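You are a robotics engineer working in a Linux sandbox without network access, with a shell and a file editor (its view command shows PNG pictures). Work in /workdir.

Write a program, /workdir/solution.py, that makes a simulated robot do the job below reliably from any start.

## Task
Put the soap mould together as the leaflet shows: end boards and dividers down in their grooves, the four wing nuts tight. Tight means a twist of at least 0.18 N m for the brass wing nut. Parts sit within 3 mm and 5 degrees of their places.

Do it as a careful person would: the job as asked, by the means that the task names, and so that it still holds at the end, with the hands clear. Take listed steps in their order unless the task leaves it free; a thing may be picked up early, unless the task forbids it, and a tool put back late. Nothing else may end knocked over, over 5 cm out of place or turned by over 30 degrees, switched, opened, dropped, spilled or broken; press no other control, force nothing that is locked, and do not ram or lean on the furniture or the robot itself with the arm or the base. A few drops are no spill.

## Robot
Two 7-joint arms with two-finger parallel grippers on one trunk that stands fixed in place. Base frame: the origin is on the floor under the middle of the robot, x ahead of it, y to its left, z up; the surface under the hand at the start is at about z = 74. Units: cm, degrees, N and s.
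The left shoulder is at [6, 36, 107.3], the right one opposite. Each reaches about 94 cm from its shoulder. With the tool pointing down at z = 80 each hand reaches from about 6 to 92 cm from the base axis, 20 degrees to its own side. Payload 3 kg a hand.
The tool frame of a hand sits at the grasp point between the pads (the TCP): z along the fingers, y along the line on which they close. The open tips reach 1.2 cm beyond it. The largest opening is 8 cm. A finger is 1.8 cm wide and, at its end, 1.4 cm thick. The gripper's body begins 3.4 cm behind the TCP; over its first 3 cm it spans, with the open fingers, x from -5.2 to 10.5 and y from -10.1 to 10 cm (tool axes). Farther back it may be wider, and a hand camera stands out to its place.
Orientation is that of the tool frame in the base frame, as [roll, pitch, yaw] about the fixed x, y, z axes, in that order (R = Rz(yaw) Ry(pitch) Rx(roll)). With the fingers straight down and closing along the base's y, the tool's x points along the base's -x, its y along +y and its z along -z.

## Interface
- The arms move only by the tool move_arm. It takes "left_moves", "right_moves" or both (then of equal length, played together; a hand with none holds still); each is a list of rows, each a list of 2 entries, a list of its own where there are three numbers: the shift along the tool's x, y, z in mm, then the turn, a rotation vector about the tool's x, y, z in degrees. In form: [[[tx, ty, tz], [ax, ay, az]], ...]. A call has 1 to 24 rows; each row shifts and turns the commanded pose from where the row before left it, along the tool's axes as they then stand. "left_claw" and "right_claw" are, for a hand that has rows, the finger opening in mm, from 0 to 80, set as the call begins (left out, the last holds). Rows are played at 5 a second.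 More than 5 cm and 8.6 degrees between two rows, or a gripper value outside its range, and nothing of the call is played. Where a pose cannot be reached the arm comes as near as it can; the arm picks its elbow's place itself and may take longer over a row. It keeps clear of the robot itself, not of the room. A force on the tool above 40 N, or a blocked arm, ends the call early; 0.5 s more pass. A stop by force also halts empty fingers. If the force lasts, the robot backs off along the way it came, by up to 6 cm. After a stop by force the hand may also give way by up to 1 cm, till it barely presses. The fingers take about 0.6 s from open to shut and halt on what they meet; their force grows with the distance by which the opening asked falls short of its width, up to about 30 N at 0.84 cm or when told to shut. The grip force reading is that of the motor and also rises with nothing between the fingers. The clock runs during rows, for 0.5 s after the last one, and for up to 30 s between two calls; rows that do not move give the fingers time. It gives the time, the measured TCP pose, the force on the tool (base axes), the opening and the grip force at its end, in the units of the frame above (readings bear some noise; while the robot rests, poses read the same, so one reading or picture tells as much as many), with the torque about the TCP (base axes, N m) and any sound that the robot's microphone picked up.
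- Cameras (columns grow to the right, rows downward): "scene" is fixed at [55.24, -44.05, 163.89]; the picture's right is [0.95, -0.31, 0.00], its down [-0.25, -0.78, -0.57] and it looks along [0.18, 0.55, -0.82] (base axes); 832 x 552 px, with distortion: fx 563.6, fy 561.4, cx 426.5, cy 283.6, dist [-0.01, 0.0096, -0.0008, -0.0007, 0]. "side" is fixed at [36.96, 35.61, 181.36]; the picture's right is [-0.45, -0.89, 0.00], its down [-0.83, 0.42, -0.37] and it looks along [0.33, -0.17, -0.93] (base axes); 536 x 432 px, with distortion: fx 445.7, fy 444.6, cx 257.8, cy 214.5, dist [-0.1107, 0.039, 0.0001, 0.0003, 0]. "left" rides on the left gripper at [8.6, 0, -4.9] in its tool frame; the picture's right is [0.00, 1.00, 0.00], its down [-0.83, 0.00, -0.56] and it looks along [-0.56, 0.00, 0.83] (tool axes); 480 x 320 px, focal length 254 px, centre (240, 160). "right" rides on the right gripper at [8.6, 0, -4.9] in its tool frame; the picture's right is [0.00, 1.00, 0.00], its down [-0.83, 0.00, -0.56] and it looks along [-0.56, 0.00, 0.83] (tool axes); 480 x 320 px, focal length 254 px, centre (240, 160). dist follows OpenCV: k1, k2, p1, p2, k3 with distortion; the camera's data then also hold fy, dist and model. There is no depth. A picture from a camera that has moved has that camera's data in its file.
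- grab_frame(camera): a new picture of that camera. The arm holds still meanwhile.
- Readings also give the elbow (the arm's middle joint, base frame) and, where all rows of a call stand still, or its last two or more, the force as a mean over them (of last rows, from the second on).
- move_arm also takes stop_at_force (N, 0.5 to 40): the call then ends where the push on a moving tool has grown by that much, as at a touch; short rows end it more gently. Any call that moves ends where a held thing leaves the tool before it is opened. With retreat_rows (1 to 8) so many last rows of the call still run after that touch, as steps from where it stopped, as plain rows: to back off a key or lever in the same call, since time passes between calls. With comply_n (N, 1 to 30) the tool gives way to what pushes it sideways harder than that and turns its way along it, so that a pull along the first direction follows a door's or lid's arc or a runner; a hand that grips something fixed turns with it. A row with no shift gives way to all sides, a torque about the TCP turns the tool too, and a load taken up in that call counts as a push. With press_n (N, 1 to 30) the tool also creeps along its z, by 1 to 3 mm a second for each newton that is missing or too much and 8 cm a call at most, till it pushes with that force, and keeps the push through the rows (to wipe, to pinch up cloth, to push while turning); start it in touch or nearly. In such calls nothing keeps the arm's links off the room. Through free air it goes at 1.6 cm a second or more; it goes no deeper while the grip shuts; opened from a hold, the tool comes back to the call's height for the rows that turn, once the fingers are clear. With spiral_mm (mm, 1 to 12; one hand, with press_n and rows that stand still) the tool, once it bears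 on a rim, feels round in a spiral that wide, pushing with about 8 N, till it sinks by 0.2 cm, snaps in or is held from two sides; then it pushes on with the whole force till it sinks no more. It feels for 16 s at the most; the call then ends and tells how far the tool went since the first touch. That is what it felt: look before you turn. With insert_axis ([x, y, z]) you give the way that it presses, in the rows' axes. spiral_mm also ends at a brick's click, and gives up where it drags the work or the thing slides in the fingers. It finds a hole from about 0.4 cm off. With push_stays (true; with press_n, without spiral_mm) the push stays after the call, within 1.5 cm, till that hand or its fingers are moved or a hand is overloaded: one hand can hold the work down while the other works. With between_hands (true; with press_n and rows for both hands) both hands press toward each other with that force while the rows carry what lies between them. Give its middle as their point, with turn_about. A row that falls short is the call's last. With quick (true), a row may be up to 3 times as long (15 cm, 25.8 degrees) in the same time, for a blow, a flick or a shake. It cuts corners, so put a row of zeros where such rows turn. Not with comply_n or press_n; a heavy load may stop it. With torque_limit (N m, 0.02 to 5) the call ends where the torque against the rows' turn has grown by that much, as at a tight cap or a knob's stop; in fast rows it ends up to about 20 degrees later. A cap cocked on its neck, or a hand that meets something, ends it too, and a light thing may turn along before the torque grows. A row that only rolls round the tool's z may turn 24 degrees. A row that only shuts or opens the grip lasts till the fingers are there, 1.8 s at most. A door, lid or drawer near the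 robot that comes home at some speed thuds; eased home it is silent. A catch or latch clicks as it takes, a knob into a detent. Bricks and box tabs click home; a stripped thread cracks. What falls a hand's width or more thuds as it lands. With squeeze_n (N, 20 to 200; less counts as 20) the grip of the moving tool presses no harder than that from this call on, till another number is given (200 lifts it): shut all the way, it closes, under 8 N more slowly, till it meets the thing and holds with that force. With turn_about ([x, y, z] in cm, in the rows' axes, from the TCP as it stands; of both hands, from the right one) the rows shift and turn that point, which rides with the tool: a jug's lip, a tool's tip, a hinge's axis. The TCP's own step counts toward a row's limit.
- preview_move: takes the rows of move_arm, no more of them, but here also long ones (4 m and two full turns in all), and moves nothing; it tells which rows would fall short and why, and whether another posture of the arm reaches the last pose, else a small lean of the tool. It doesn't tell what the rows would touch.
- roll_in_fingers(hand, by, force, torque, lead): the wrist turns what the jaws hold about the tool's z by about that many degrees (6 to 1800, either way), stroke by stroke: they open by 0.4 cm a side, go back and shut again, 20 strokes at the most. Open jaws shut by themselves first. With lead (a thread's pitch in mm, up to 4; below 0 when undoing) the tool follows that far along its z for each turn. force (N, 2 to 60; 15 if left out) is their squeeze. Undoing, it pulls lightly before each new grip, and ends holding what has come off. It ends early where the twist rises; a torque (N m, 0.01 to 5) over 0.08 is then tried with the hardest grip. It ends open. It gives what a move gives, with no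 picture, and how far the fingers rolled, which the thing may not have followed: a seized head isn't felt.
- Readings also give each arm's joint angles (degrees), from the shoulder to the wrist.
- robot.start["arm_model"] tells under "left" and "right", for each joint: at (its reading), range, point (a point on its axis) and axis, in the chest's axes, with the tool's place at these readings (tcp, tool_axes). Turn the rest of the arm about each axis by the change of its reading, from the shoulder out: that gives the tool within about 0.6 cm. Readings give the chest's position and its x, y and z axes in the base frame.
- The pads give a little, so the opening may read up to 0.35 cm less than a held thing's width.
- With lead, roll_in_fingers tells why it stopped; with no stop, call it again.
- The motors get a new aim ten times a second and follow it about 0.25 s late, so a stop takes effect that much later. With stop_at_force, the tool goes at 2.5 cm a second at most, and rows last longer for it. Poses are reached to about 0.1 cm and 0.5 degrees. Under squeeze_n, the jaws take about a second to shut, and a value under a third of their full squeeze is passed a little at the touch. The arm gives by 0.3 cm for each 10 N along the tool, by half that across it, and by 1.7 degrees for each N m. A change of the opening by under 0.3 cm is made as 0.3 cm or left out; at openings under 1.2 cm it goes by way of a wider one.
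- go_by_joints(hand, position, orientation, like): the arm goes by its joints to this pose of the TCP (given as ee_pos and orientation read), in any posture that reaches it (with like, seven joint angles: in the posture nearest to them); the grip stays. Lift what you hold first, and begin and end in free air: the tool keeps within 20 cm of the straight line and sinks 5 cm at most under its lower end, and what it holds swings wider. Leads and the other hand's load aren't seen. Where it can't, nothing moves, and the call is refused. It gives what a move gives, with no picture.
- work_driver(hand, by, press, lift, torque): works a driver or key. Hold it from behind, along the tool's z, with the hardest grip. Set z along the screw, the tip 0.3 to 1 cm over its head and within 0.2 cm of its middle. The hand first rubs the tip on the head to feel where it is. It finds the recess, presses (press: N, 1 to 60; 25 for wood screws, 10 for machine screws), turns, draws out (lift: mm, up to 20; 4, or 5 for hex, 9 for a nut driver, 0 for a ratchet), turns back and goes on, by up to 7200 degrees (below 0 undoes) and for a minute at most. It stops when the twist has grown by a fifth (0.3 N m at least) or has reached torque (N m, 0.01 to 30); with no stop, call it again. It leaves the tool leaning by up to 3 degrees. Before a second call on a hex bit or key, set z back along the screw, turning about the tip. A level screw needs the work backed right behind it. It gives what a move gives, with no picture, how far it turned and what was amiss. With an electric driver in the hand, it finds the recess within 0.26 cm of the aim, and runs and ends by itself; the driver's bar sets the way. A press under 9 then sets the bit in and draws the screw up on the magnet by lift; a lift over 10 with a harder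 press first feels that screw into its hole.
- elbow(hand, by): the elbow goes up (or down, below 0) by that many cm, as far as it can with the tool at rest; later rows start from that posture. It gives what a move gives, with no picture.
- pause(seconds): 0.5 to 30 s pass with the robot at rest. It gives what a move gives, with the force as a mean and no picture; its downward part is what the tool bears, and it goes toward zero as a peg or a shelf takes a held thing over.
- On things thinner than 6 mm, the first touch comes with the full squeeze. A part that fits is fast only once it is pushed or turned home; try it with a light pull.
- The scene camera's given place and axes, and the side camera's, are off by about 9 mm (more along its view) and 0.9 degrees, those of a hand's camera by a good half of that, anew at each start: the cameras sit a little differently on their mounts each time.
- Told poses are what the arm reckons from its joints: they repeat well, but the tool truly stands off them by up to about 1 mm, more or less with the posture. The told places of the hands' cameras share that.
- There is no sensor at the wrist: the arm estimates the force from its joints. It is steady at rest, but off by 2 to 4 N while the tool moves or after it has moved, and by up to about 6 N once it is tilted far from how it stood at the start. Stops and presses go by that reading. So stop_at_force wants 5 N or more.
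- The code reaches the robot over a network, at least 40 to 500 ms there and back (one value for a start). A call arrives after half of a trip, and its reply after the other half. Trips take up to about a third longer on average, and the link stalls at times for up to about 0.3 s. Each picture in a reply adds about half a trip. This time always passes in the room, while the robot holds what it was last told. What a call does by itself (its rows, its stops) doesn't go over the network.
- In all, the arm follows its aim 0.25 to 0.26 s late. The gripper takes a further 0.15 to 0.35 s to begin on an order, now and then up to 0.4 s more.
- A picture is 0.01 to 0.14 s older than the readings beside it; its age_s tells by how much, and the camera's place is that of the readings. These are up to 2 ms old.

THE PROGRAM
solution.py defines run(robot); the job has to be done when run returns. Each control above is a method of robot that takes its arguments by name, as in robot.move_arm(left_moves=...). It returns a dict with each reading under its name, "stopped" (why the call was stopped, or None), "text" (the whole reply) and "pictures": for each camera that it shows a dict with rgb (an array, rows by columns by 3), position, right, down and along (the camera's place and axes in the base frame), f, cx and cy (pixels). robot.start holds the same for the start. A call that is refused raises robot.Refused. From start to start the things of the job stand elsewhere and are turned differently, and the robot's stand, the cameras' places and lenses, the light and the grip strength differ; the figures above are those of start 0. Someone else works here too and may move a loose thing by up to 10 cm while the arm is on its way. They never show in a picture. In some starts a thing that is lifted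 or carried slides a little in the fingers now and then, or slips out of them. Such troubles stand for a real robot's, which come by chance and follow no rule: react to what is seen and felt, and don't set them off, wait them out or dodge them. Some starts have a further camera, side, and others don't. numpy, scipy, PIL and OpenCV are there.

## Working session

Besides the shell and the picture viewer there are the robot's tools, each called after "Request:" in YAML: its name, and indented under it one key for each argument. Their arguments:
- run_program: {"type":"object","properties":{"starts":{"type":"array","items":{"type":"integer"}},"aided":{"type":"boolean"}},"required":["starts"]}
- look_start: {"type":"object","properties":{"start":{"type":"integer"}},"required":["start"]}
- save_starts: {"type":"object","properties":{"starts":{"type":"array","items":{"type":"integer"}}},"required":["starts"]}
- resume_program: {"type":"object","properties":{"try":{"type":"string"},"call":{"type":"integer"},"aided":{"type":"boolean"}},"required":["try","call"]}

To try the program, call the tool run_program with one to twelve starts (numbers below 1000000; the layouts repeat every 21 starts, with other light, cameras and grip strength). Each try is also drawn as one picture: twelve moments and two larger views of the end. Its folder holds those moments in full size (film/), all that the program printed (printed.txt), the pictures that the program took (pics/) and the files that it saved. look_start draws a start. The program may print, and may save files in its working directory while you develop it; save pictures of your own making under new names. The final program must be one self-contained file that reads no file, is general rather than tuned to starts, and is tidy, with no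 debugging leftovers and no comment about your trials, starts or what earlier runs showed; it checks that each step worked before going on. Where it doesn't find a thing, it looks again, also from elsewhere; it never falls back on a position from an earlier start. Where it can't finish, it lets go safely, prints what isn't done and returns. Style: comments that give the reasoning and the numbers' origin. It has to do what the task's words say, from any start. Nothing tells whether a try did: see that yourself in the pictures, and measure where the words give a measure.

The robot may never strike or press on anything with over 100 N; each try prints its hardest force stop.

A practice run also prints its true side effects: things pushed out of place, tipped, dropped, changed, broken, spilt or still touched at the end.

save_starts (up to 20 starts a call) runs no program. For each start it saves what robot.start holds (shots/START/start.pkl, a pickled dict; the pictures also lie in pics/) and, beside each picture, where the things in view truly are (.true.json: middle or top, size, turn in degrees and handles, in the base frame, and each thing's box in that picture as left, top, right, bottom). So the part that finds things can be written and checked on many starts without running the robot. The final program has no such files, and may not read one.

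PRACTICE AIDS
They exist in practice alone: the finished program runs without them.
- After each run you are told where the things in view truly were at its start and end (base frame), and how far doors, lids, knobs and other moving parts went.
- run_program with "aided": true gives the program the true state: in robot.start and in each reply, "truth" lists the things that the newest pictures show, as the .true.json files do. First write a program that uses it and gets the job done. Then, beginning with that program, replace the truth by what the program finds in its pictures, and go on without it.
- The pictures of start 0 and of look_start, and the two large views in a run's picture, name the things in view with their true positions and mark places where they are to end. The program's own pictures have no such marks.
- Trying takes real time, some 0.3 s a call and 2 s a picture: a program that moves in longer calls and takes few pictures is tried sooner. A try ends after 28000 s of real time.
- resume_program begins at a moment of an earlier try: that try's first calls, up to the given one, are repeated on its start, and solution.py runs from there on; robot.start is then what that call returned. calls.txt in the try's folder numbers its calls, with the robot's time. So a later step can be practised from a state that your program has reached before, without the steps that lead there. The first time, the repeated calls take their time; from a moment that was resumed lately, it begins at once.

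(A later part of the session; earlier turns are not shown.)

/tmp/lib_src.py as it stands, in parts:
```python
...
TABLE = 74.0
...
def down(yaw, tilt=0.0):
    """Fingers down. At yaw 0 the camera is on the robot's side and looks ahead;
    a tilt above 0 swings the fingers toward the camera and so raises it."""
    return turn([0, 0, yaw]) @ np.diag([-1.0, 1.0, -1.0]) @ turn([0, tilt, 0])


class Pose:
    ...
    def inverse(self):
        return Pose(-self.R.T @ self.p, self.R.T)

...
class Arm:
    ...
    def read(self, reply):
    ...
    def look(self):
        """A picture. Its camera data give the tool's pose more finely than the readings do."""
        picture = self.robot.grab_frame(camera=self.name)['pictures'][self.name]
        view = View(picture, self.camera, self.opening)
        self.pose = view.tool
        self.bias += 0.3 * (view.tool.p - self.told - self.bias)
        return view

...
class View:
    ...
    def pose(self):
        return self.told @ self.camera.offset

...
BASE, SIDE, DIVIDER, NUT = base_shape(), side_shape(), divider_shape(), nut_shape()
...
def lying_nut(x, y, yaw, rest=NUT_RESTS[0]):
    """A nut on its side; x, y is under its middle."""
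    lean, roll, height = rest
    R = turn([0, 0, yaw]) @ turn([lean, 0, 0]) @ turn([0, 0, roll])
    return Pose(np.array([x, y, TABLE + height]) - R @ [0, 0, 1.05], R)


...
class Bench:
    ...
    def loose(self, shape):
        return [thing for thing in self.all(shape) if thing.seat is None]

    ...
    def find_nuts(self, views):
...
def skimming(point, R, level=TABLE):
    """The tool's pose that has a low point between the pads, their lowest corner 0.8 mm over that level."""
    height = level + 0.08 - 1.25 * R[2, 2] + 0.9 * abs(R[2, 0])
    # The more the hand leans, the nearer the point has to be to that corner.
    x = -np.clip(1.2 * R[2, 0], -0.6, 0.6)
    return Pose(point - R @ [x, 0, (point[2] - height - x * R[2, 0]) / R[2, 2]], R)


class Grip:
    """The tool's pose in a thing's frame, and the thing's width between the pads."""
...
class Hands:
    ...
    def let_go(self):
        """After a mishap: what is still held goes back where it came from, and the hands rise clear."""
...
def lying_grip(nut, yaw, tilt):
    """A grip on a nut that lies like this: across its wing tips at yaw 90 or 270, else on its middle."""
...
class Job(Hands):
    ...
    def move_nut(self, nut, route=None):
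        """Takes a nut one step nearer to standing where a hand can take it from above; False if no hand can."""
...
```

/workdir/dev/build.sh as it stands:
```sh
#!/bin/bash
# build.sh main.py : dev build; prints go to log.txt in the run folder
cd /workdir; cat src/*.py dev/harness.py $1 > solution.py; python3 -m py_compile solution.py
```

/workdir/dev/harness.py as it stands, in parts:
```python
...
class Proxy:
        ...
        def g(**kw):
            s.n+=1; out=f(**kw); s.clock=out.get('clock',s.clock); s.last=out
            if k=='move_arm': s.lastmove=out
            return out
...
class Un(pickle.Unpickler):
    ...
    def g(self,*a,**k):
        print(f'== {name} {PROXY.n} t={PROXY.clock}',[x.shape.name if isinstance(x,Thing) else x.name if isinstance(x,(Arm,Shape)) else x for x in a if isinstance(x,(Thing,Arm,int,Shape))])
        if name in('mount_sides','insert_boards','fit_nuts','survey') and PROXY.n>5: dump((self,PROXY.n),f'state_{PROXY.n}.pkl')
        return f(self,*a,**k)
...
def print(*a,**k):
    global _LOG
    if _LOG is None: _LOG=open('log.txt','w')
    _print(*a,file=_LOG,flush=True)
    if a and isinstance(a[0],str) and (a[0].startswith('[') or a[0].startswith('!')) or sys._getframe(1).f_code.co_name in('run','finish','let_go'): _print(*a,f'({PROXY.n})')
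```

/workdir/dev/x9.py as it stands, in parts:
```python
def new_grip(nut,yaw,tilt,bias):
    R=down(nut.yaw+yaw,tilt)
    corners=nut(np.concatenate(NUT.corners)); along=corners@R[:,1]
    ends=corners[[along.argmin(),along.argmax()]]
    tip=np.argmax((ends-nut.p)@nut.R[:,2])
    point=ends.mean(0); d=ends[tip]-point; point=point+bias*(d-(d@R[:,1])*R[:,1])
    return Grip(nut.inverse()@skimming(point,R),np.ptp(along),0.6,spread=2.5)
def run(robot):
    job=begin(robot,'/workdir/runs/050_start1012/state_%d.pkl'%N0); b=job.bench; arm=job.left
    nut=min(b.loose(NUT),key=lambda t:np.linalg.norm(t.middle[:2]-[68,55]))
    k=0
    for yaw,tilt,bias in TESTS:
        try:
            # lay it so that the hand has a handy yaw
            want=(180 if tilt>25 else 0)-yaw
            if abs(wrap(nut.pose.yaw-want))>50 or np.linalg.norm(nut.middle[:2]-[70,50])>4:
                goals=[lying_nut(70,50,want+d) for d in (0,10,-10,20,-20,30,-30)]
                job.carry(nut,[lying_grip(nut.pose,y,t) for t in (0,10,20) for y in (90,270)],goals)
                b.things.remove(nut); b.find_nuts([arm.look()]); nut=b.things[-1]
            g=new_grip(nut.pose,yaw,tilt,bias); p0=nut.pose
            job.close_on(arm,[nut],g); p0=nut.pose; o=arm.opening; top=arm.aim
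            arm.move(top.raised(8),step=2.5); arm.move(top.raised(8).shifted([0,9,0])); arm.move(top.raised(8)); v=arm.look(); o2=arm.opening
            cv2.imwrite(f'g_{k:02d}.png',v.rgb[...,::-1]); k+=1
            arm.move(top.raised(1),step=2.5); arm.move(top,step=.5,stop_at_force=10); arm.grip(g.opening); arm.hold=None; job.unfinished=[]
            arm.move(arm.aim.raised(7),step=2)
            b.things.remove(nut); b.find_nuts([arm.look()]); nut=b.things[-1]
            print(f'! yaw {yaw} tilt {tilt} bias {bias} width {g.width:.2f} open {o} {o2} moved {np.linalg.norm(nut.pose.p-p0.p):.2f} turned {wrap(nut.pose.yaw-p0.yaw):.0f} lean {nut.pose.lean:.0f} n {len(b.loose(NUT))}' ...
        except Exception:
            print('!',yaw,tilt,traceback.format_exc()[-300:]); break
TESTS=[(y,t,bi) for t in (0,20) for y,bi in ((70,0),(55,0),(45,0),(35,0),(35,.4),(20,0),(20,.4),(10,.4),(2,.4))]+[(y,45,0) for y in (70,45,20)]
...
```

View /workdir/m051.png

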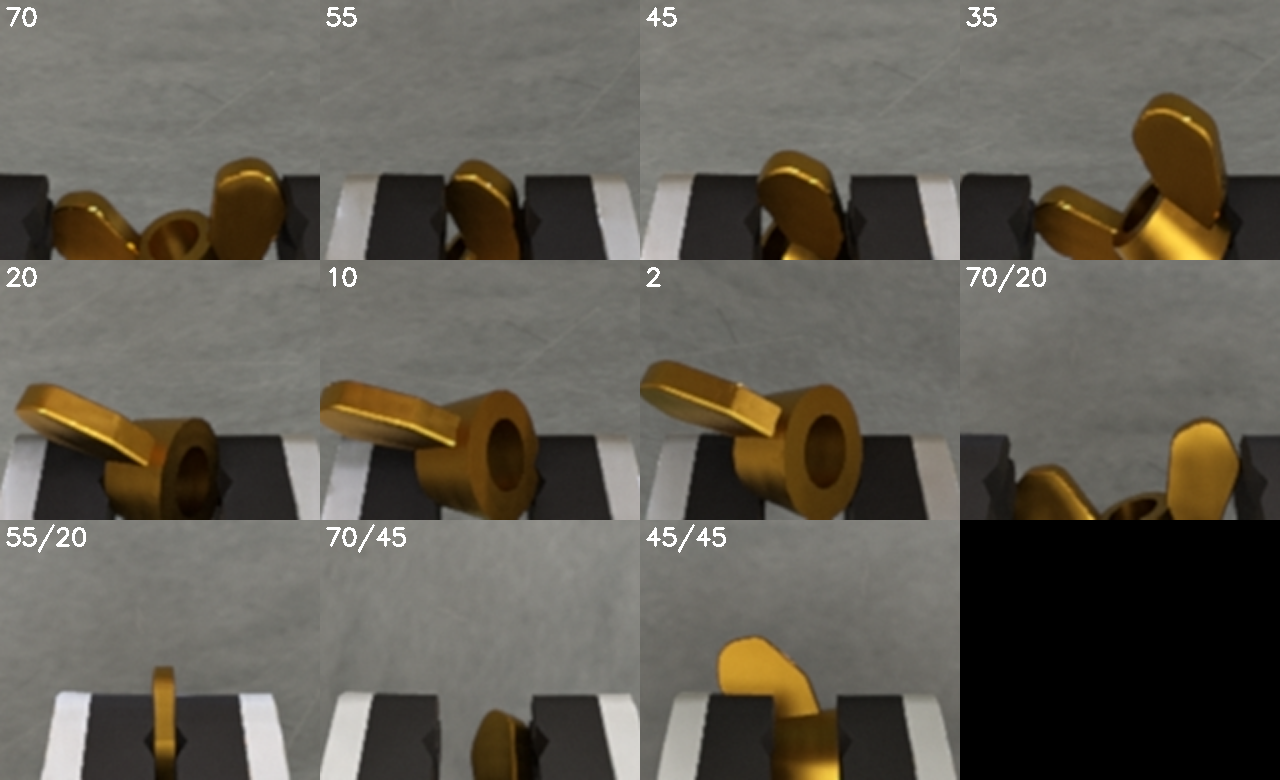

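```bash
cd /workdir && python3 - <<'E'
s=open('dev/x9.py').read()
s=s.replace("            # lay it","            if nut.pose.lean>150: job.move_nut(nut); nut=b.things[-1]\n            # lay it")
s=s[:s.index('TESTS=')]+"TESTS=[(y,t,0) for t in (0,10,20,-10,-20) for y in (65,-70,78,40,-35,30,-26,15)]\nN0=225\n"
s=s.replace("lying_nut(70,50,","lying_nut(72,50,").replace("[70,50]","[72,50]")
open('dev/x9.py','w').write(s)
E
dev/build.sh dev/x9.py
```

```text
(no output)
```

Request:
resume_program:
  try: "runs/050_start1012"
  call: 225

```text
start 1012: the program ran to its end; ended at 751 s after 231 calls; force stops 0; side effects: none; picture: runs/052_start1012/film.png
truly, at the start (base frame, cm): mould base middle [75.2, 5.7, 77.8], turned 15.0 degrees; mould side middle [70.1, 41.3, 76.6], turned 2.0 degrees; mould side middle [72.4, 46.7, 76.6], turned -2.0 degrees; end board middle [78.9, -10.4, 77.4], turned -115.0 degrees; mould divider middle [77.2, -14.0, 78.3], turned -115.0 degrees; mould divider middle [75.5, -17.7, 78.3], turned -115.0 degrees; mould divider middle [73.8, -21.3, 78.3], turned -115.0 degrees; mould divider middle [72.1, -24.9, 78.3], turned -115.0 degrees; end board middle [70.5, -28.6, 77.4], turned -115.0 degrees; brass wing nut middle [86.0, 31.4, 74.6], turned 131.0 degrees; brass wing nut middle [68.5, 55.3, 74.6], turned -14.0 degrees; brass wing nut middle [64.0, 28.3, 74.6], turned -29.0 degrees; brass wing nut middle [75.2, 22.8, 74.6], turned 120.0 degrees; slotted block middle [74.7, -19.5, 75.2], turned -115.0 degrees
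truly, at the end (base frame, cm): mould base middle [62.1, 3.8, 77.8], turned 78.0 degrees; mould side middle [57.5, 4.8, 78.4], turned -102.0 degrees; mould side middle [66.8, 2.8, 78.4], turned 78.0 degrees; end board middle [64.3, 13.9, 78.4], turned -101.0 degrees; mould divider middle [63.4, 9.6, 79.3], turned -102.0 degrees; mould divider middle [62.6, 5.8, 79.3], turned -102.0 degrees; mould divider middle [61.8, 1.8, 79.3], turned -102.0 degrees; mould divider middle [60.9, -2.0, 79.3], turned -102.0 degrees; end board middle [60.1, -6.3, 78.4], turned -102.0 degrees; brass wing nut middle [86.0, 31.4, 74.6], turned 131.0 degrees; brass wing nut middle [67.2, 49.4, 74.6], turned 156.0 degrees; brass wing nut middle [64.0, 28.3, 74.6], turned -29.0 degrees; brass wing nut middle [75.2, 22.8, 74.6], turned 120.0 degrees; curing soap middle [116.0, 42.0, 77.3], turned -88.0 degrees; curing soap middle [117.0, 52.0, 77.3], turned -97.0 degrees
! yaw 65 tilt 0 bias 0 width 3.56 open 3.52 3.52 moved 0.38 turned -6 lean 95 n 4 (256)
! yaw -70 tilt 0 bias 0 width 3.59 open 3.62 3.62 moved 0.32 turned 1 lean 114 n 4 (274)
! yaw 78 tilt 0 bias 0 width 3.75 open 3.66 3.66 moved 0.03 turned 0 lean 114 n 4 (292)
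! yaw 40 tilt 0 bias 0 width 3.08 open 2.94 2.94 moved 0.04 turned 1 lean 114 n 4 (309)
! yaw -35 tilt 0 bias 0 width 3.01 open 2.9 2.9 moved 0.08 turned -1 lean 114 n 4 (339)
! yaw 30 tilt 0 bias 0 width 2.92 open 1.5 1.5 moved 1.06 turned 59 lean 114 n 4 (369)
! yaw -26 tilt 0 bias 0 width 2.84 open 1.06 1.06 moved 2.68 turned -75 lean 114 n 4 (386)
! yaw 15 tilt 0 bias 0 width 2.61 open 1.54 1.54 moved 0.80 turned 41 lean 114 n 4 (403)
! yaw 65 tilt 10 bias 0 width 3.56 open 3.52 3.52 moved 0.06 turned 0 lean 114 n 4 (433)
! -70 10   File "solution.py", line 2272, in run
    job.close_on(arm,[nut],g); p0=nut.pose; o=arm.opening; top=arm.aim
    ~~~~~~~~~~~~^^^^^^^^^^^^^
  File "solution.py", line 1507, in close_on
    raise Failed(f'the fingers missed the {thing.shape.name}')
<run_path>.Failed: the fingers missed the wing nut
 (456)
```

```bash
cd /workdir && python3 - <<'E'
s=open('dev/x9.py').read()
s=s[:s.index('TESTS=')]+"TESTS=[(y,t,0) for t in (30,-30,22,-22) for y in (0,20,-20,45,0,-70)]+[(y,t,0) for t in (0,10) for y in (45,-45,70,-70,35,55)]\nN0=225\n"
s=s.replace("g=new_grip(nut.pose,yaw,tilt,bias)","g=lying_grip(nut.pose,yaw,tilt)")
s=s.replace("print('!',yaw,tilt,traceback.format_exc()[-300:]); break","""print('!',yaw,tilt,traceback.format_exc()[-60:]); job.let_go(); job.unfinished=[]
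            if nut in b.things: b.things.remove(nut)
            b.find_nuts([arm.look()]); nut=b.things[-1]
            if len(b.loose(NUT))<4: break""")
open('dev/x9.py','w').write(s)
E
dev/build.sh dev/x9.py
```

```text
(no output)
```

Request:
resume_program:
  try: "runs/050_start1012"
  call: 225

```text
start 1012: the program ran to its end; ended at 1321 s after 581 calls; force stops 2, the hardest at 40 N; side effects: none; picture: runs/053_start1012/film.png
truly, at the start (base frame, cm): mould base middle [75.2, 5.7, 77.8], turned 15.0 degrees; mould side middle [70.1, 41.3, 76.6], turned 2.0 degrees; mould side middle [72.4, 46.7, 76.6], turned -2.0 degrees; end board middle [78.9, -10.4, 77.4], turned -115.0 degrees; mould divider middle [77.2, -14.0, 78.3], turned -115.0 degrees; mould divider middle [75.5, -17.7, 78.3], turned -115.0 degrees; mould divider middle [73.8, -21.3, 78.3], turned -115.0 degrees; mould divider middle [72.1, -24.9, 78.3], turned -115.0 degrees; end board middle [70.5, -28.6, 77.4], turned -115.0 degrees; brass wing nut middle [86.0, 31.4, 74.6], turned 131.0 degrees; brass wing nut middle [68.5, 55.3, 74.6], turned -14.0 degrees; brass wing nut middle [64.0, 28.3, 74.6], turned -29.0 degrees; brass wing nut middle [75.2, 22.8, 74.6], turned 120.0 degrees; slotted block middle [74.7, -19.5, 75.2], turned -115.0 degrees
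truly, at the end (base frame, cm): mould base middle [62.1, 3.8, 77.8], turned 78.0 degrees; mould side middle [57.5, 4.8, 78.4], turned -102.0 degrees; mould side middle [66.8, 2.8, 78.4], turned 78.0 degrees; end board middle [64.3, 13.9, 78.4], turned -101.0 degrees; mould divider middle [63.4, 9.6, 79.3], turned -102.0 degrees; mould divider middle [62.6, 5.8, 79.3], turned -102.0 degrees; mould divider middle [61.8, 1.8, 79.3], turned -102.0 degrees; mould divider middle [60.9, -2.0, 79.3], turned -102.0 degrees; end board middle [60.1, -6.3, 78.4], turned -102.0 degrees; brass wing nut middle [86.0, 31.4, 74.6], turned 130.0 degrees; brass wing nut middle [72.1, 50.2, 75.0], turned -36.0 degrees; brass wing nut middle [64.0, 28.3, 74.6], turned -29.0 degrees; brass wing nut middle [75.2, 22.8, 74.6], turned 120.0 degrees; leaflet middle [111.7, 11.5, 87.3], turned -90.0 degrees; curing soap middle [116.0, 42.0, 77.3], turned -88.0 degrees; curing soap middle [117.0, 52.0, 77.3], turned -97.0 degrees
! yaw 0 tilt 30 bias 0 width 2.00 open 0.96 0.96 moved 1.61 turned -2 lean 114 n 4 (259)
! 20 30 .name}')
<run_path>.Failed: the fingers missed the wing nut
 (268)
! yaw -20 tilt 30 bias 0 width 2.00 open 0.98 0.98 moved 1.32 turned -22 lean 114 n 4 (292)
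! yaw 45 tilt 30 bias 0 width 2.00 open 1.39 1.38 moved 0.62 turned 20 lean 114 n 4 (311)
! yaw 0 tilt 30 bias 0 width 2.00 open 0.98 0.98 moved 0.98 turned -0 lean 114 n 4 (329)
! yaw -70 tilt 30 bias 0 width 2.00 open 3.06 3.06 moved 1.23 turned -15 lean 114 n 4 (362)
! yaw 0 tilt -30 bias 0 width 2.00 open 0.96 0.96 moved 1.29 turned 2 lean 114 n 4 (395)
! yaw 20 tilt -30 bias 0 width 2.00 open 0.96 0.98 moved 0.65 turned 21 lean 95 n 4 (414)
! yaw -20 tilt -30 bias 0 width 2.00 open 0.96 0.96 moved 1.03 turned -17 lean 114 n 4 (432)
! yaw 45 tilt -30 bias 0 width 2.00 open 1.3 1.3 moved 0.54 turned 32 lean 114 n 4 (464)
! yaw 0 tilt -30 bias 0 width 2.00 open 1.44 1.42 moved 0.70 turned 13 lean 114 n 4 (483)
! yaw -70 tilt -30 bias 0 width 2.00 open 2.93 2.93 moved 1.07 turned -33 lean 114 n 4 (516)
! 0 22 .name}')
<run_path>.Failed: the fingers missed the wing nut
 (526)
! yaw 20 tilt 22 bias 0 width 2.00 open 1.47 1.47 moved 0.61 turned 4 lean 114 n 4 (550)
! yaw -20 tilt 22 bias 0 width 2.00 open 1.25 0.98 moved 0.84 turned -21 lean 114 n 4 (568)
! yaw 45 tilt 22 bias 0 width 2.00 open 1.55 1.55 moved 0.45 turned 11 lean 114 n 4 (599)
! yaw 0 tilt 22 bias 0 width 2.00 open 0.98 0.98 moved 0.80 turned -1 lean 114 n 4 (617)
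! yaw -70 tilt 22 bias 0 width 2.00 open 3.07 3.07 moved 0.81 turned -15 lean 114 n 4 (650)
! yaw 0 tilt -22 bias 0 width 2.00 open 0.98 0.98 moved 0.72 turned 2 lean 114 n 4 (681)
! yaw 20 tilt -22 bias 0 width 2.00 open 0.98 0.98 moved 0.87 turned 22 lean 114 n 4 (700)
! yaw -20 tilt -22 bias 0 width 2.00 open 1.39 0.98 moved 0.76 turned -18 lean 114 n 4 (718)
! yaw 45 tilt -22 bias 0 width 2.00 open 1.58 1.58 moved 0.36 turned 4 lean 114 n 4 (749)
! yaw 0 tilt -22 bias 0 width 2.00 open 0.98 0.98 moved 0.41 turned 0 lean 95 n 4 (768)
! yaw -70 tilt -22 bias 0 width 2.00 open 2.22 1.09 moved 23.22 turned 173 lean 114 n 3 (788)
! 45 0 th>.Failed: the left hand met something at [71.7 49.7 77. ]
 (798)
```

```bash
cd /workdir && grep -h "STOP" runs/050_start1016/log.txt | cut -c1-120; python3 - <<'E'
s=open('dev/x9.py').read()
s=s[:s.index('TESTS=')]+"TESTS=[(0,0,h) for h in (0.6,0.7,0.8,0.9,1.0)]+[(y,t,h) for h in (0.7,0.85) for y,t in ((20,0),(-35,0),(50,0),(0,10),(0,20),(-20,20),(0,40),(25,40),(-50,40))]\nN0=225\n"
s=s.replace("g=lying_grip(nut.pose,yaw,tilt)","g=Grip(nut.pose.inverse()@skimming(nut.pose([0,0,0.5])*[1,1,0]+[0,0,TABLE+bias+.35],down(nut.pose.yaw+yaw,tilt),TABLE+bias-.08),1.2,1.0)\n            g.holds=lambda o:o>.1")
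open('dev/x9.py','w').write(s)
E
dev/build.sh dev/x9.py
```

```text
98 t178.9 l move<lower n9 p[61.72 16.51 75.27] e[-0.04  0.04 -0.07] F[-1.7 -0.2 -1. ] Tz0.02 o4.8 q[32,39,-12,115,17,27,
383 t702.6 l screw<screw_down n23 p[66.41 17.67 82.62] e[-0.05 -0.03  0.12] F[-0.6 -1.1  1.5] Tz0.13 o1.27 q[-9,38,27,10
472 t910.6 l screw<screw_down n23 p[56.88 17.32 82.61] e[-0.02  0.05  0.12] F[-1.3 -2.  -1.8] Tz-0.13 o1.27 q[-34,38,52,
574 t1149.3 l screw<screw_down n23 p[67.56 -7.97 82.62] e[-0.01 -0.07  0.12] F[-1.3  0.6 -0.7] Tz0.08 o1.27 q[22,57,20,6
681 t1404.2 l screw<screw_down n23 p[57.62 -5.03 82.66] e[-0.01  0.01  0.16] F[-2.7 -0.3 -0.4] Tz-0.05 o1.27 q[-9,59,58,
```

Request:
resume_program:
  try: "runs/050_start1012"
  call: 225

```text
start 1012: the program ran to its end; ended at 966 s after 374 calls; force stops 3, the hardest at 40 N; side effects: none; picture: runs/054_start1012/film.png
truly, at the start (base frame, cm): mould base middle [75.2, 5.7, 77.8], turned 15.0 degrees; mould side middle [70.1, 41.3, 76.6], turned 2.0 degrees; mould side middle [72.4, 46.7, 76.6], turned -2.0 degrees; end board middle [78.9, -10.4, 77.4], turned -115.0 degrees; mould divider middle [77.2, -14.0, 78.3], turned -115.0 degrees; mould divider middle [75.5, -17.7, 78.3], turned -115.0 degrees; mould divider middle [73.8, -21.3, 78.3], turned -115.0 degrees; mould divider middle [72.1, -24.9, 78.3], turned -115.0 degrees; end board middle [70.5, -28.6, 77.4], turned -115.0 degrees; brass wing nut middle [86.0, 31.4, 74.6], turned 131.0 degrees; brass wing nut middle [68.5, 55.3, 74.6], turned -14.0 degrees; brass wing nut middle [64.0, 28.3, 74.6], turned -29.0 degrees; brass wing nut middle [75.2, 22.8, 74.6], turned 120.0 degrees; slotted block middle [74.7, -19.5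, 75.2], turned -115.0 degrees
truly, at the end (base frame, cm): mould base middle [62.1, 3.8, 77.8], turned 78.0 degrees; mould side middle [57.5, 4.8, 78.4], turned -102.0 degrees; mould side middle [66.8, 2.8, 78.4], turned 78.0 degrees; end board middle [64.3, 13.9, 78.4], turned -101.0 degrees; mould divider middle [63.4, 9.6, 79.3], turned -102.0 degrees; mould divider middle [62.6, 5.8, 79.3], turned -102.0 degrees; mould divider middle [61.8, 1.8, 79.3], turned -102.0 degrees; mould divider middle [60.9, -2.0, 79.3], turned -102.0 degrees; end board middle [60.1, -6.3, 78.4], turned -102.0 degrees; brass wing nut middle [86.0, 31.4, 74.6], turned 131.0 degrees; brass wing nut middle [72.4, 50.4, 74.6], turned -163.0 degrees; brass wing nut middle [64.0, 28.3, 74.6], turned -29.0 degrees; brass wing nut middle [75.2, 22.8, 74.6], turned 120.0 degrees; curing soap middle [116.0, 42.0, 77.3], turned -88.0 degrees
! 0 0 .name}')
<run_path>.Failed: the fingers missed the wing nut
 (244)
! 0 0 .name}')
<run_path>.Failed: the fingers missed the wing nut
 (254)
! yaw 0 tilt 0 bias 0.8 width 1.20 open 0.96 0.96 moved 0.29 turned 1 lean 114 n 4 (273)
! yaw 0 tilt 0 bias 0.9 width 1.20 open 0.96 0.96 moved 0.27 turned 1 lean 114 n 4 (287)
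! yaw 0 tilt 0 bias 1.0 width 1.20 open 0.96 0.94 moved 0.13 turned 1 lean 114 n 4 (301)
! yaw 20 tilt 0 bias 0.7 width 1.20 open 0.96 0.96 moved 0.66 turned 23 lean 114 n 4 (315)
! yaw -35 tilt 0 bias 0.7 width 1.20 open 0.96 0.96 moved 0.78 turned -36 lean 114 n 4 (329)
! yaw 50 tilt 0 bias 0.7 width 1.20 open 1.54 1.54 moved 0.32 turned 12 lean 95 n 4 (343)
! yaw 0 tilt 10 bias 0.7 width 1.20 open 0.96 0.96 moved 0.50 turned 3 lean 114 n 4 (357)
! yaw 0 tilt 20 bias 0.7 width 1.20 open 0.94 0.94 moved 0.22 turned -1 lean 114 n 4 (373)
! yaw -20 tilt 20 bias 0.7 width 1.20 open 0.96 0.96 moved 0.24 turned -18 lean 114 n 4 (388)
! yaw 0 tilt 40 bias 0.7 width 1.20 open 0.91 0.91 moved 0.02 turned -1 lean 114 n 4 (417)
! 25 40 .name}')
<run_path>.Failed: the fingers missed the wing nut
 (424)
! -50 40 .name}')
<run_path>.Failed: the fingers missed the wing nut
 (436)
! yaw 20 tilt 0 bias 0.85 width 1.20 open 0.96 0.96 moved 0.43 turned 20 lean 114 n 4 (470)
! yaw -35 tilt 0 bias 0.85 width 1.20 open 0.96 0.96 moved 0.52 turned -35 lean 114 n 4 (484)
! yaw 50 tilt 0 bias 0.85 width 1.20 open 0.18 0.0 moved 1.33 turned 35 lean 95 n 4 (498)
! yaw 0 tilt 10 bias 0.85 width 1.20 open 0.94 0.94 moved 0.09 turned 1 lean 95 n 4 (512)
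! yaw 0 tilt 20 bias 0.85 width 1.20 open 0.91 0.91 moved 0.06 turned 1 lean 95 n 4 (527)
! yaw -20 tilt 20 bias 0.85 width 1.20 open 0.94 0.94 moved 0.49 turned -15 lean 114 n 4 (542)
! yaw 0 tilt 40 bias 0.85 width 1.20 open 0.9 0.9 moved 0.06 turned -0 lean 114 n 4 (571)
! 25 40 .name}')
<run_path>.Failed: the fingers missed the wing nut
 (578)
! yaw -50 tilt 40 bias 0.85 width 1.20 open 1.58 1.58 moved 0.14 turned 1 lean 114 n 4 (599)
```

```bash
cd /workdir; wc -l src/*.py; cat dev/build.sh; cat dev/x2.py; cat dev/x8.py
```

```text
   217 src/a_core.py
   160 src/b_arm.py
   189 src/c_view.py
   163 src/d_shapes.py
   216 src/e_find.py
   260 src/f_bench.py
   177 src/g_plan.py
   239 src/h_job.py
   539 src/i_job.py
  2160 total
#!/bin/bash
# build.sh main.py : dev build; prints go to log.txt in the run folder
cd /workdir; cat src/*.py dev/harness.py $1 > solution.py; python3 -m py_compile solution.py
def run(robot):
    job=begin(robot)
    try: job.finish()
    except Exception: print(traceback.format_exc()[-500:])
def run(robot):
    job=begin(robot,'/workdir/runs/038_start43/state_770.pkl')
    job.unfinished=[]
    for a in job.arms: a.skyline=SKYLINE
    try: job.finish()
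    except Exception: print(traceback.format_exc()[-700:])
```

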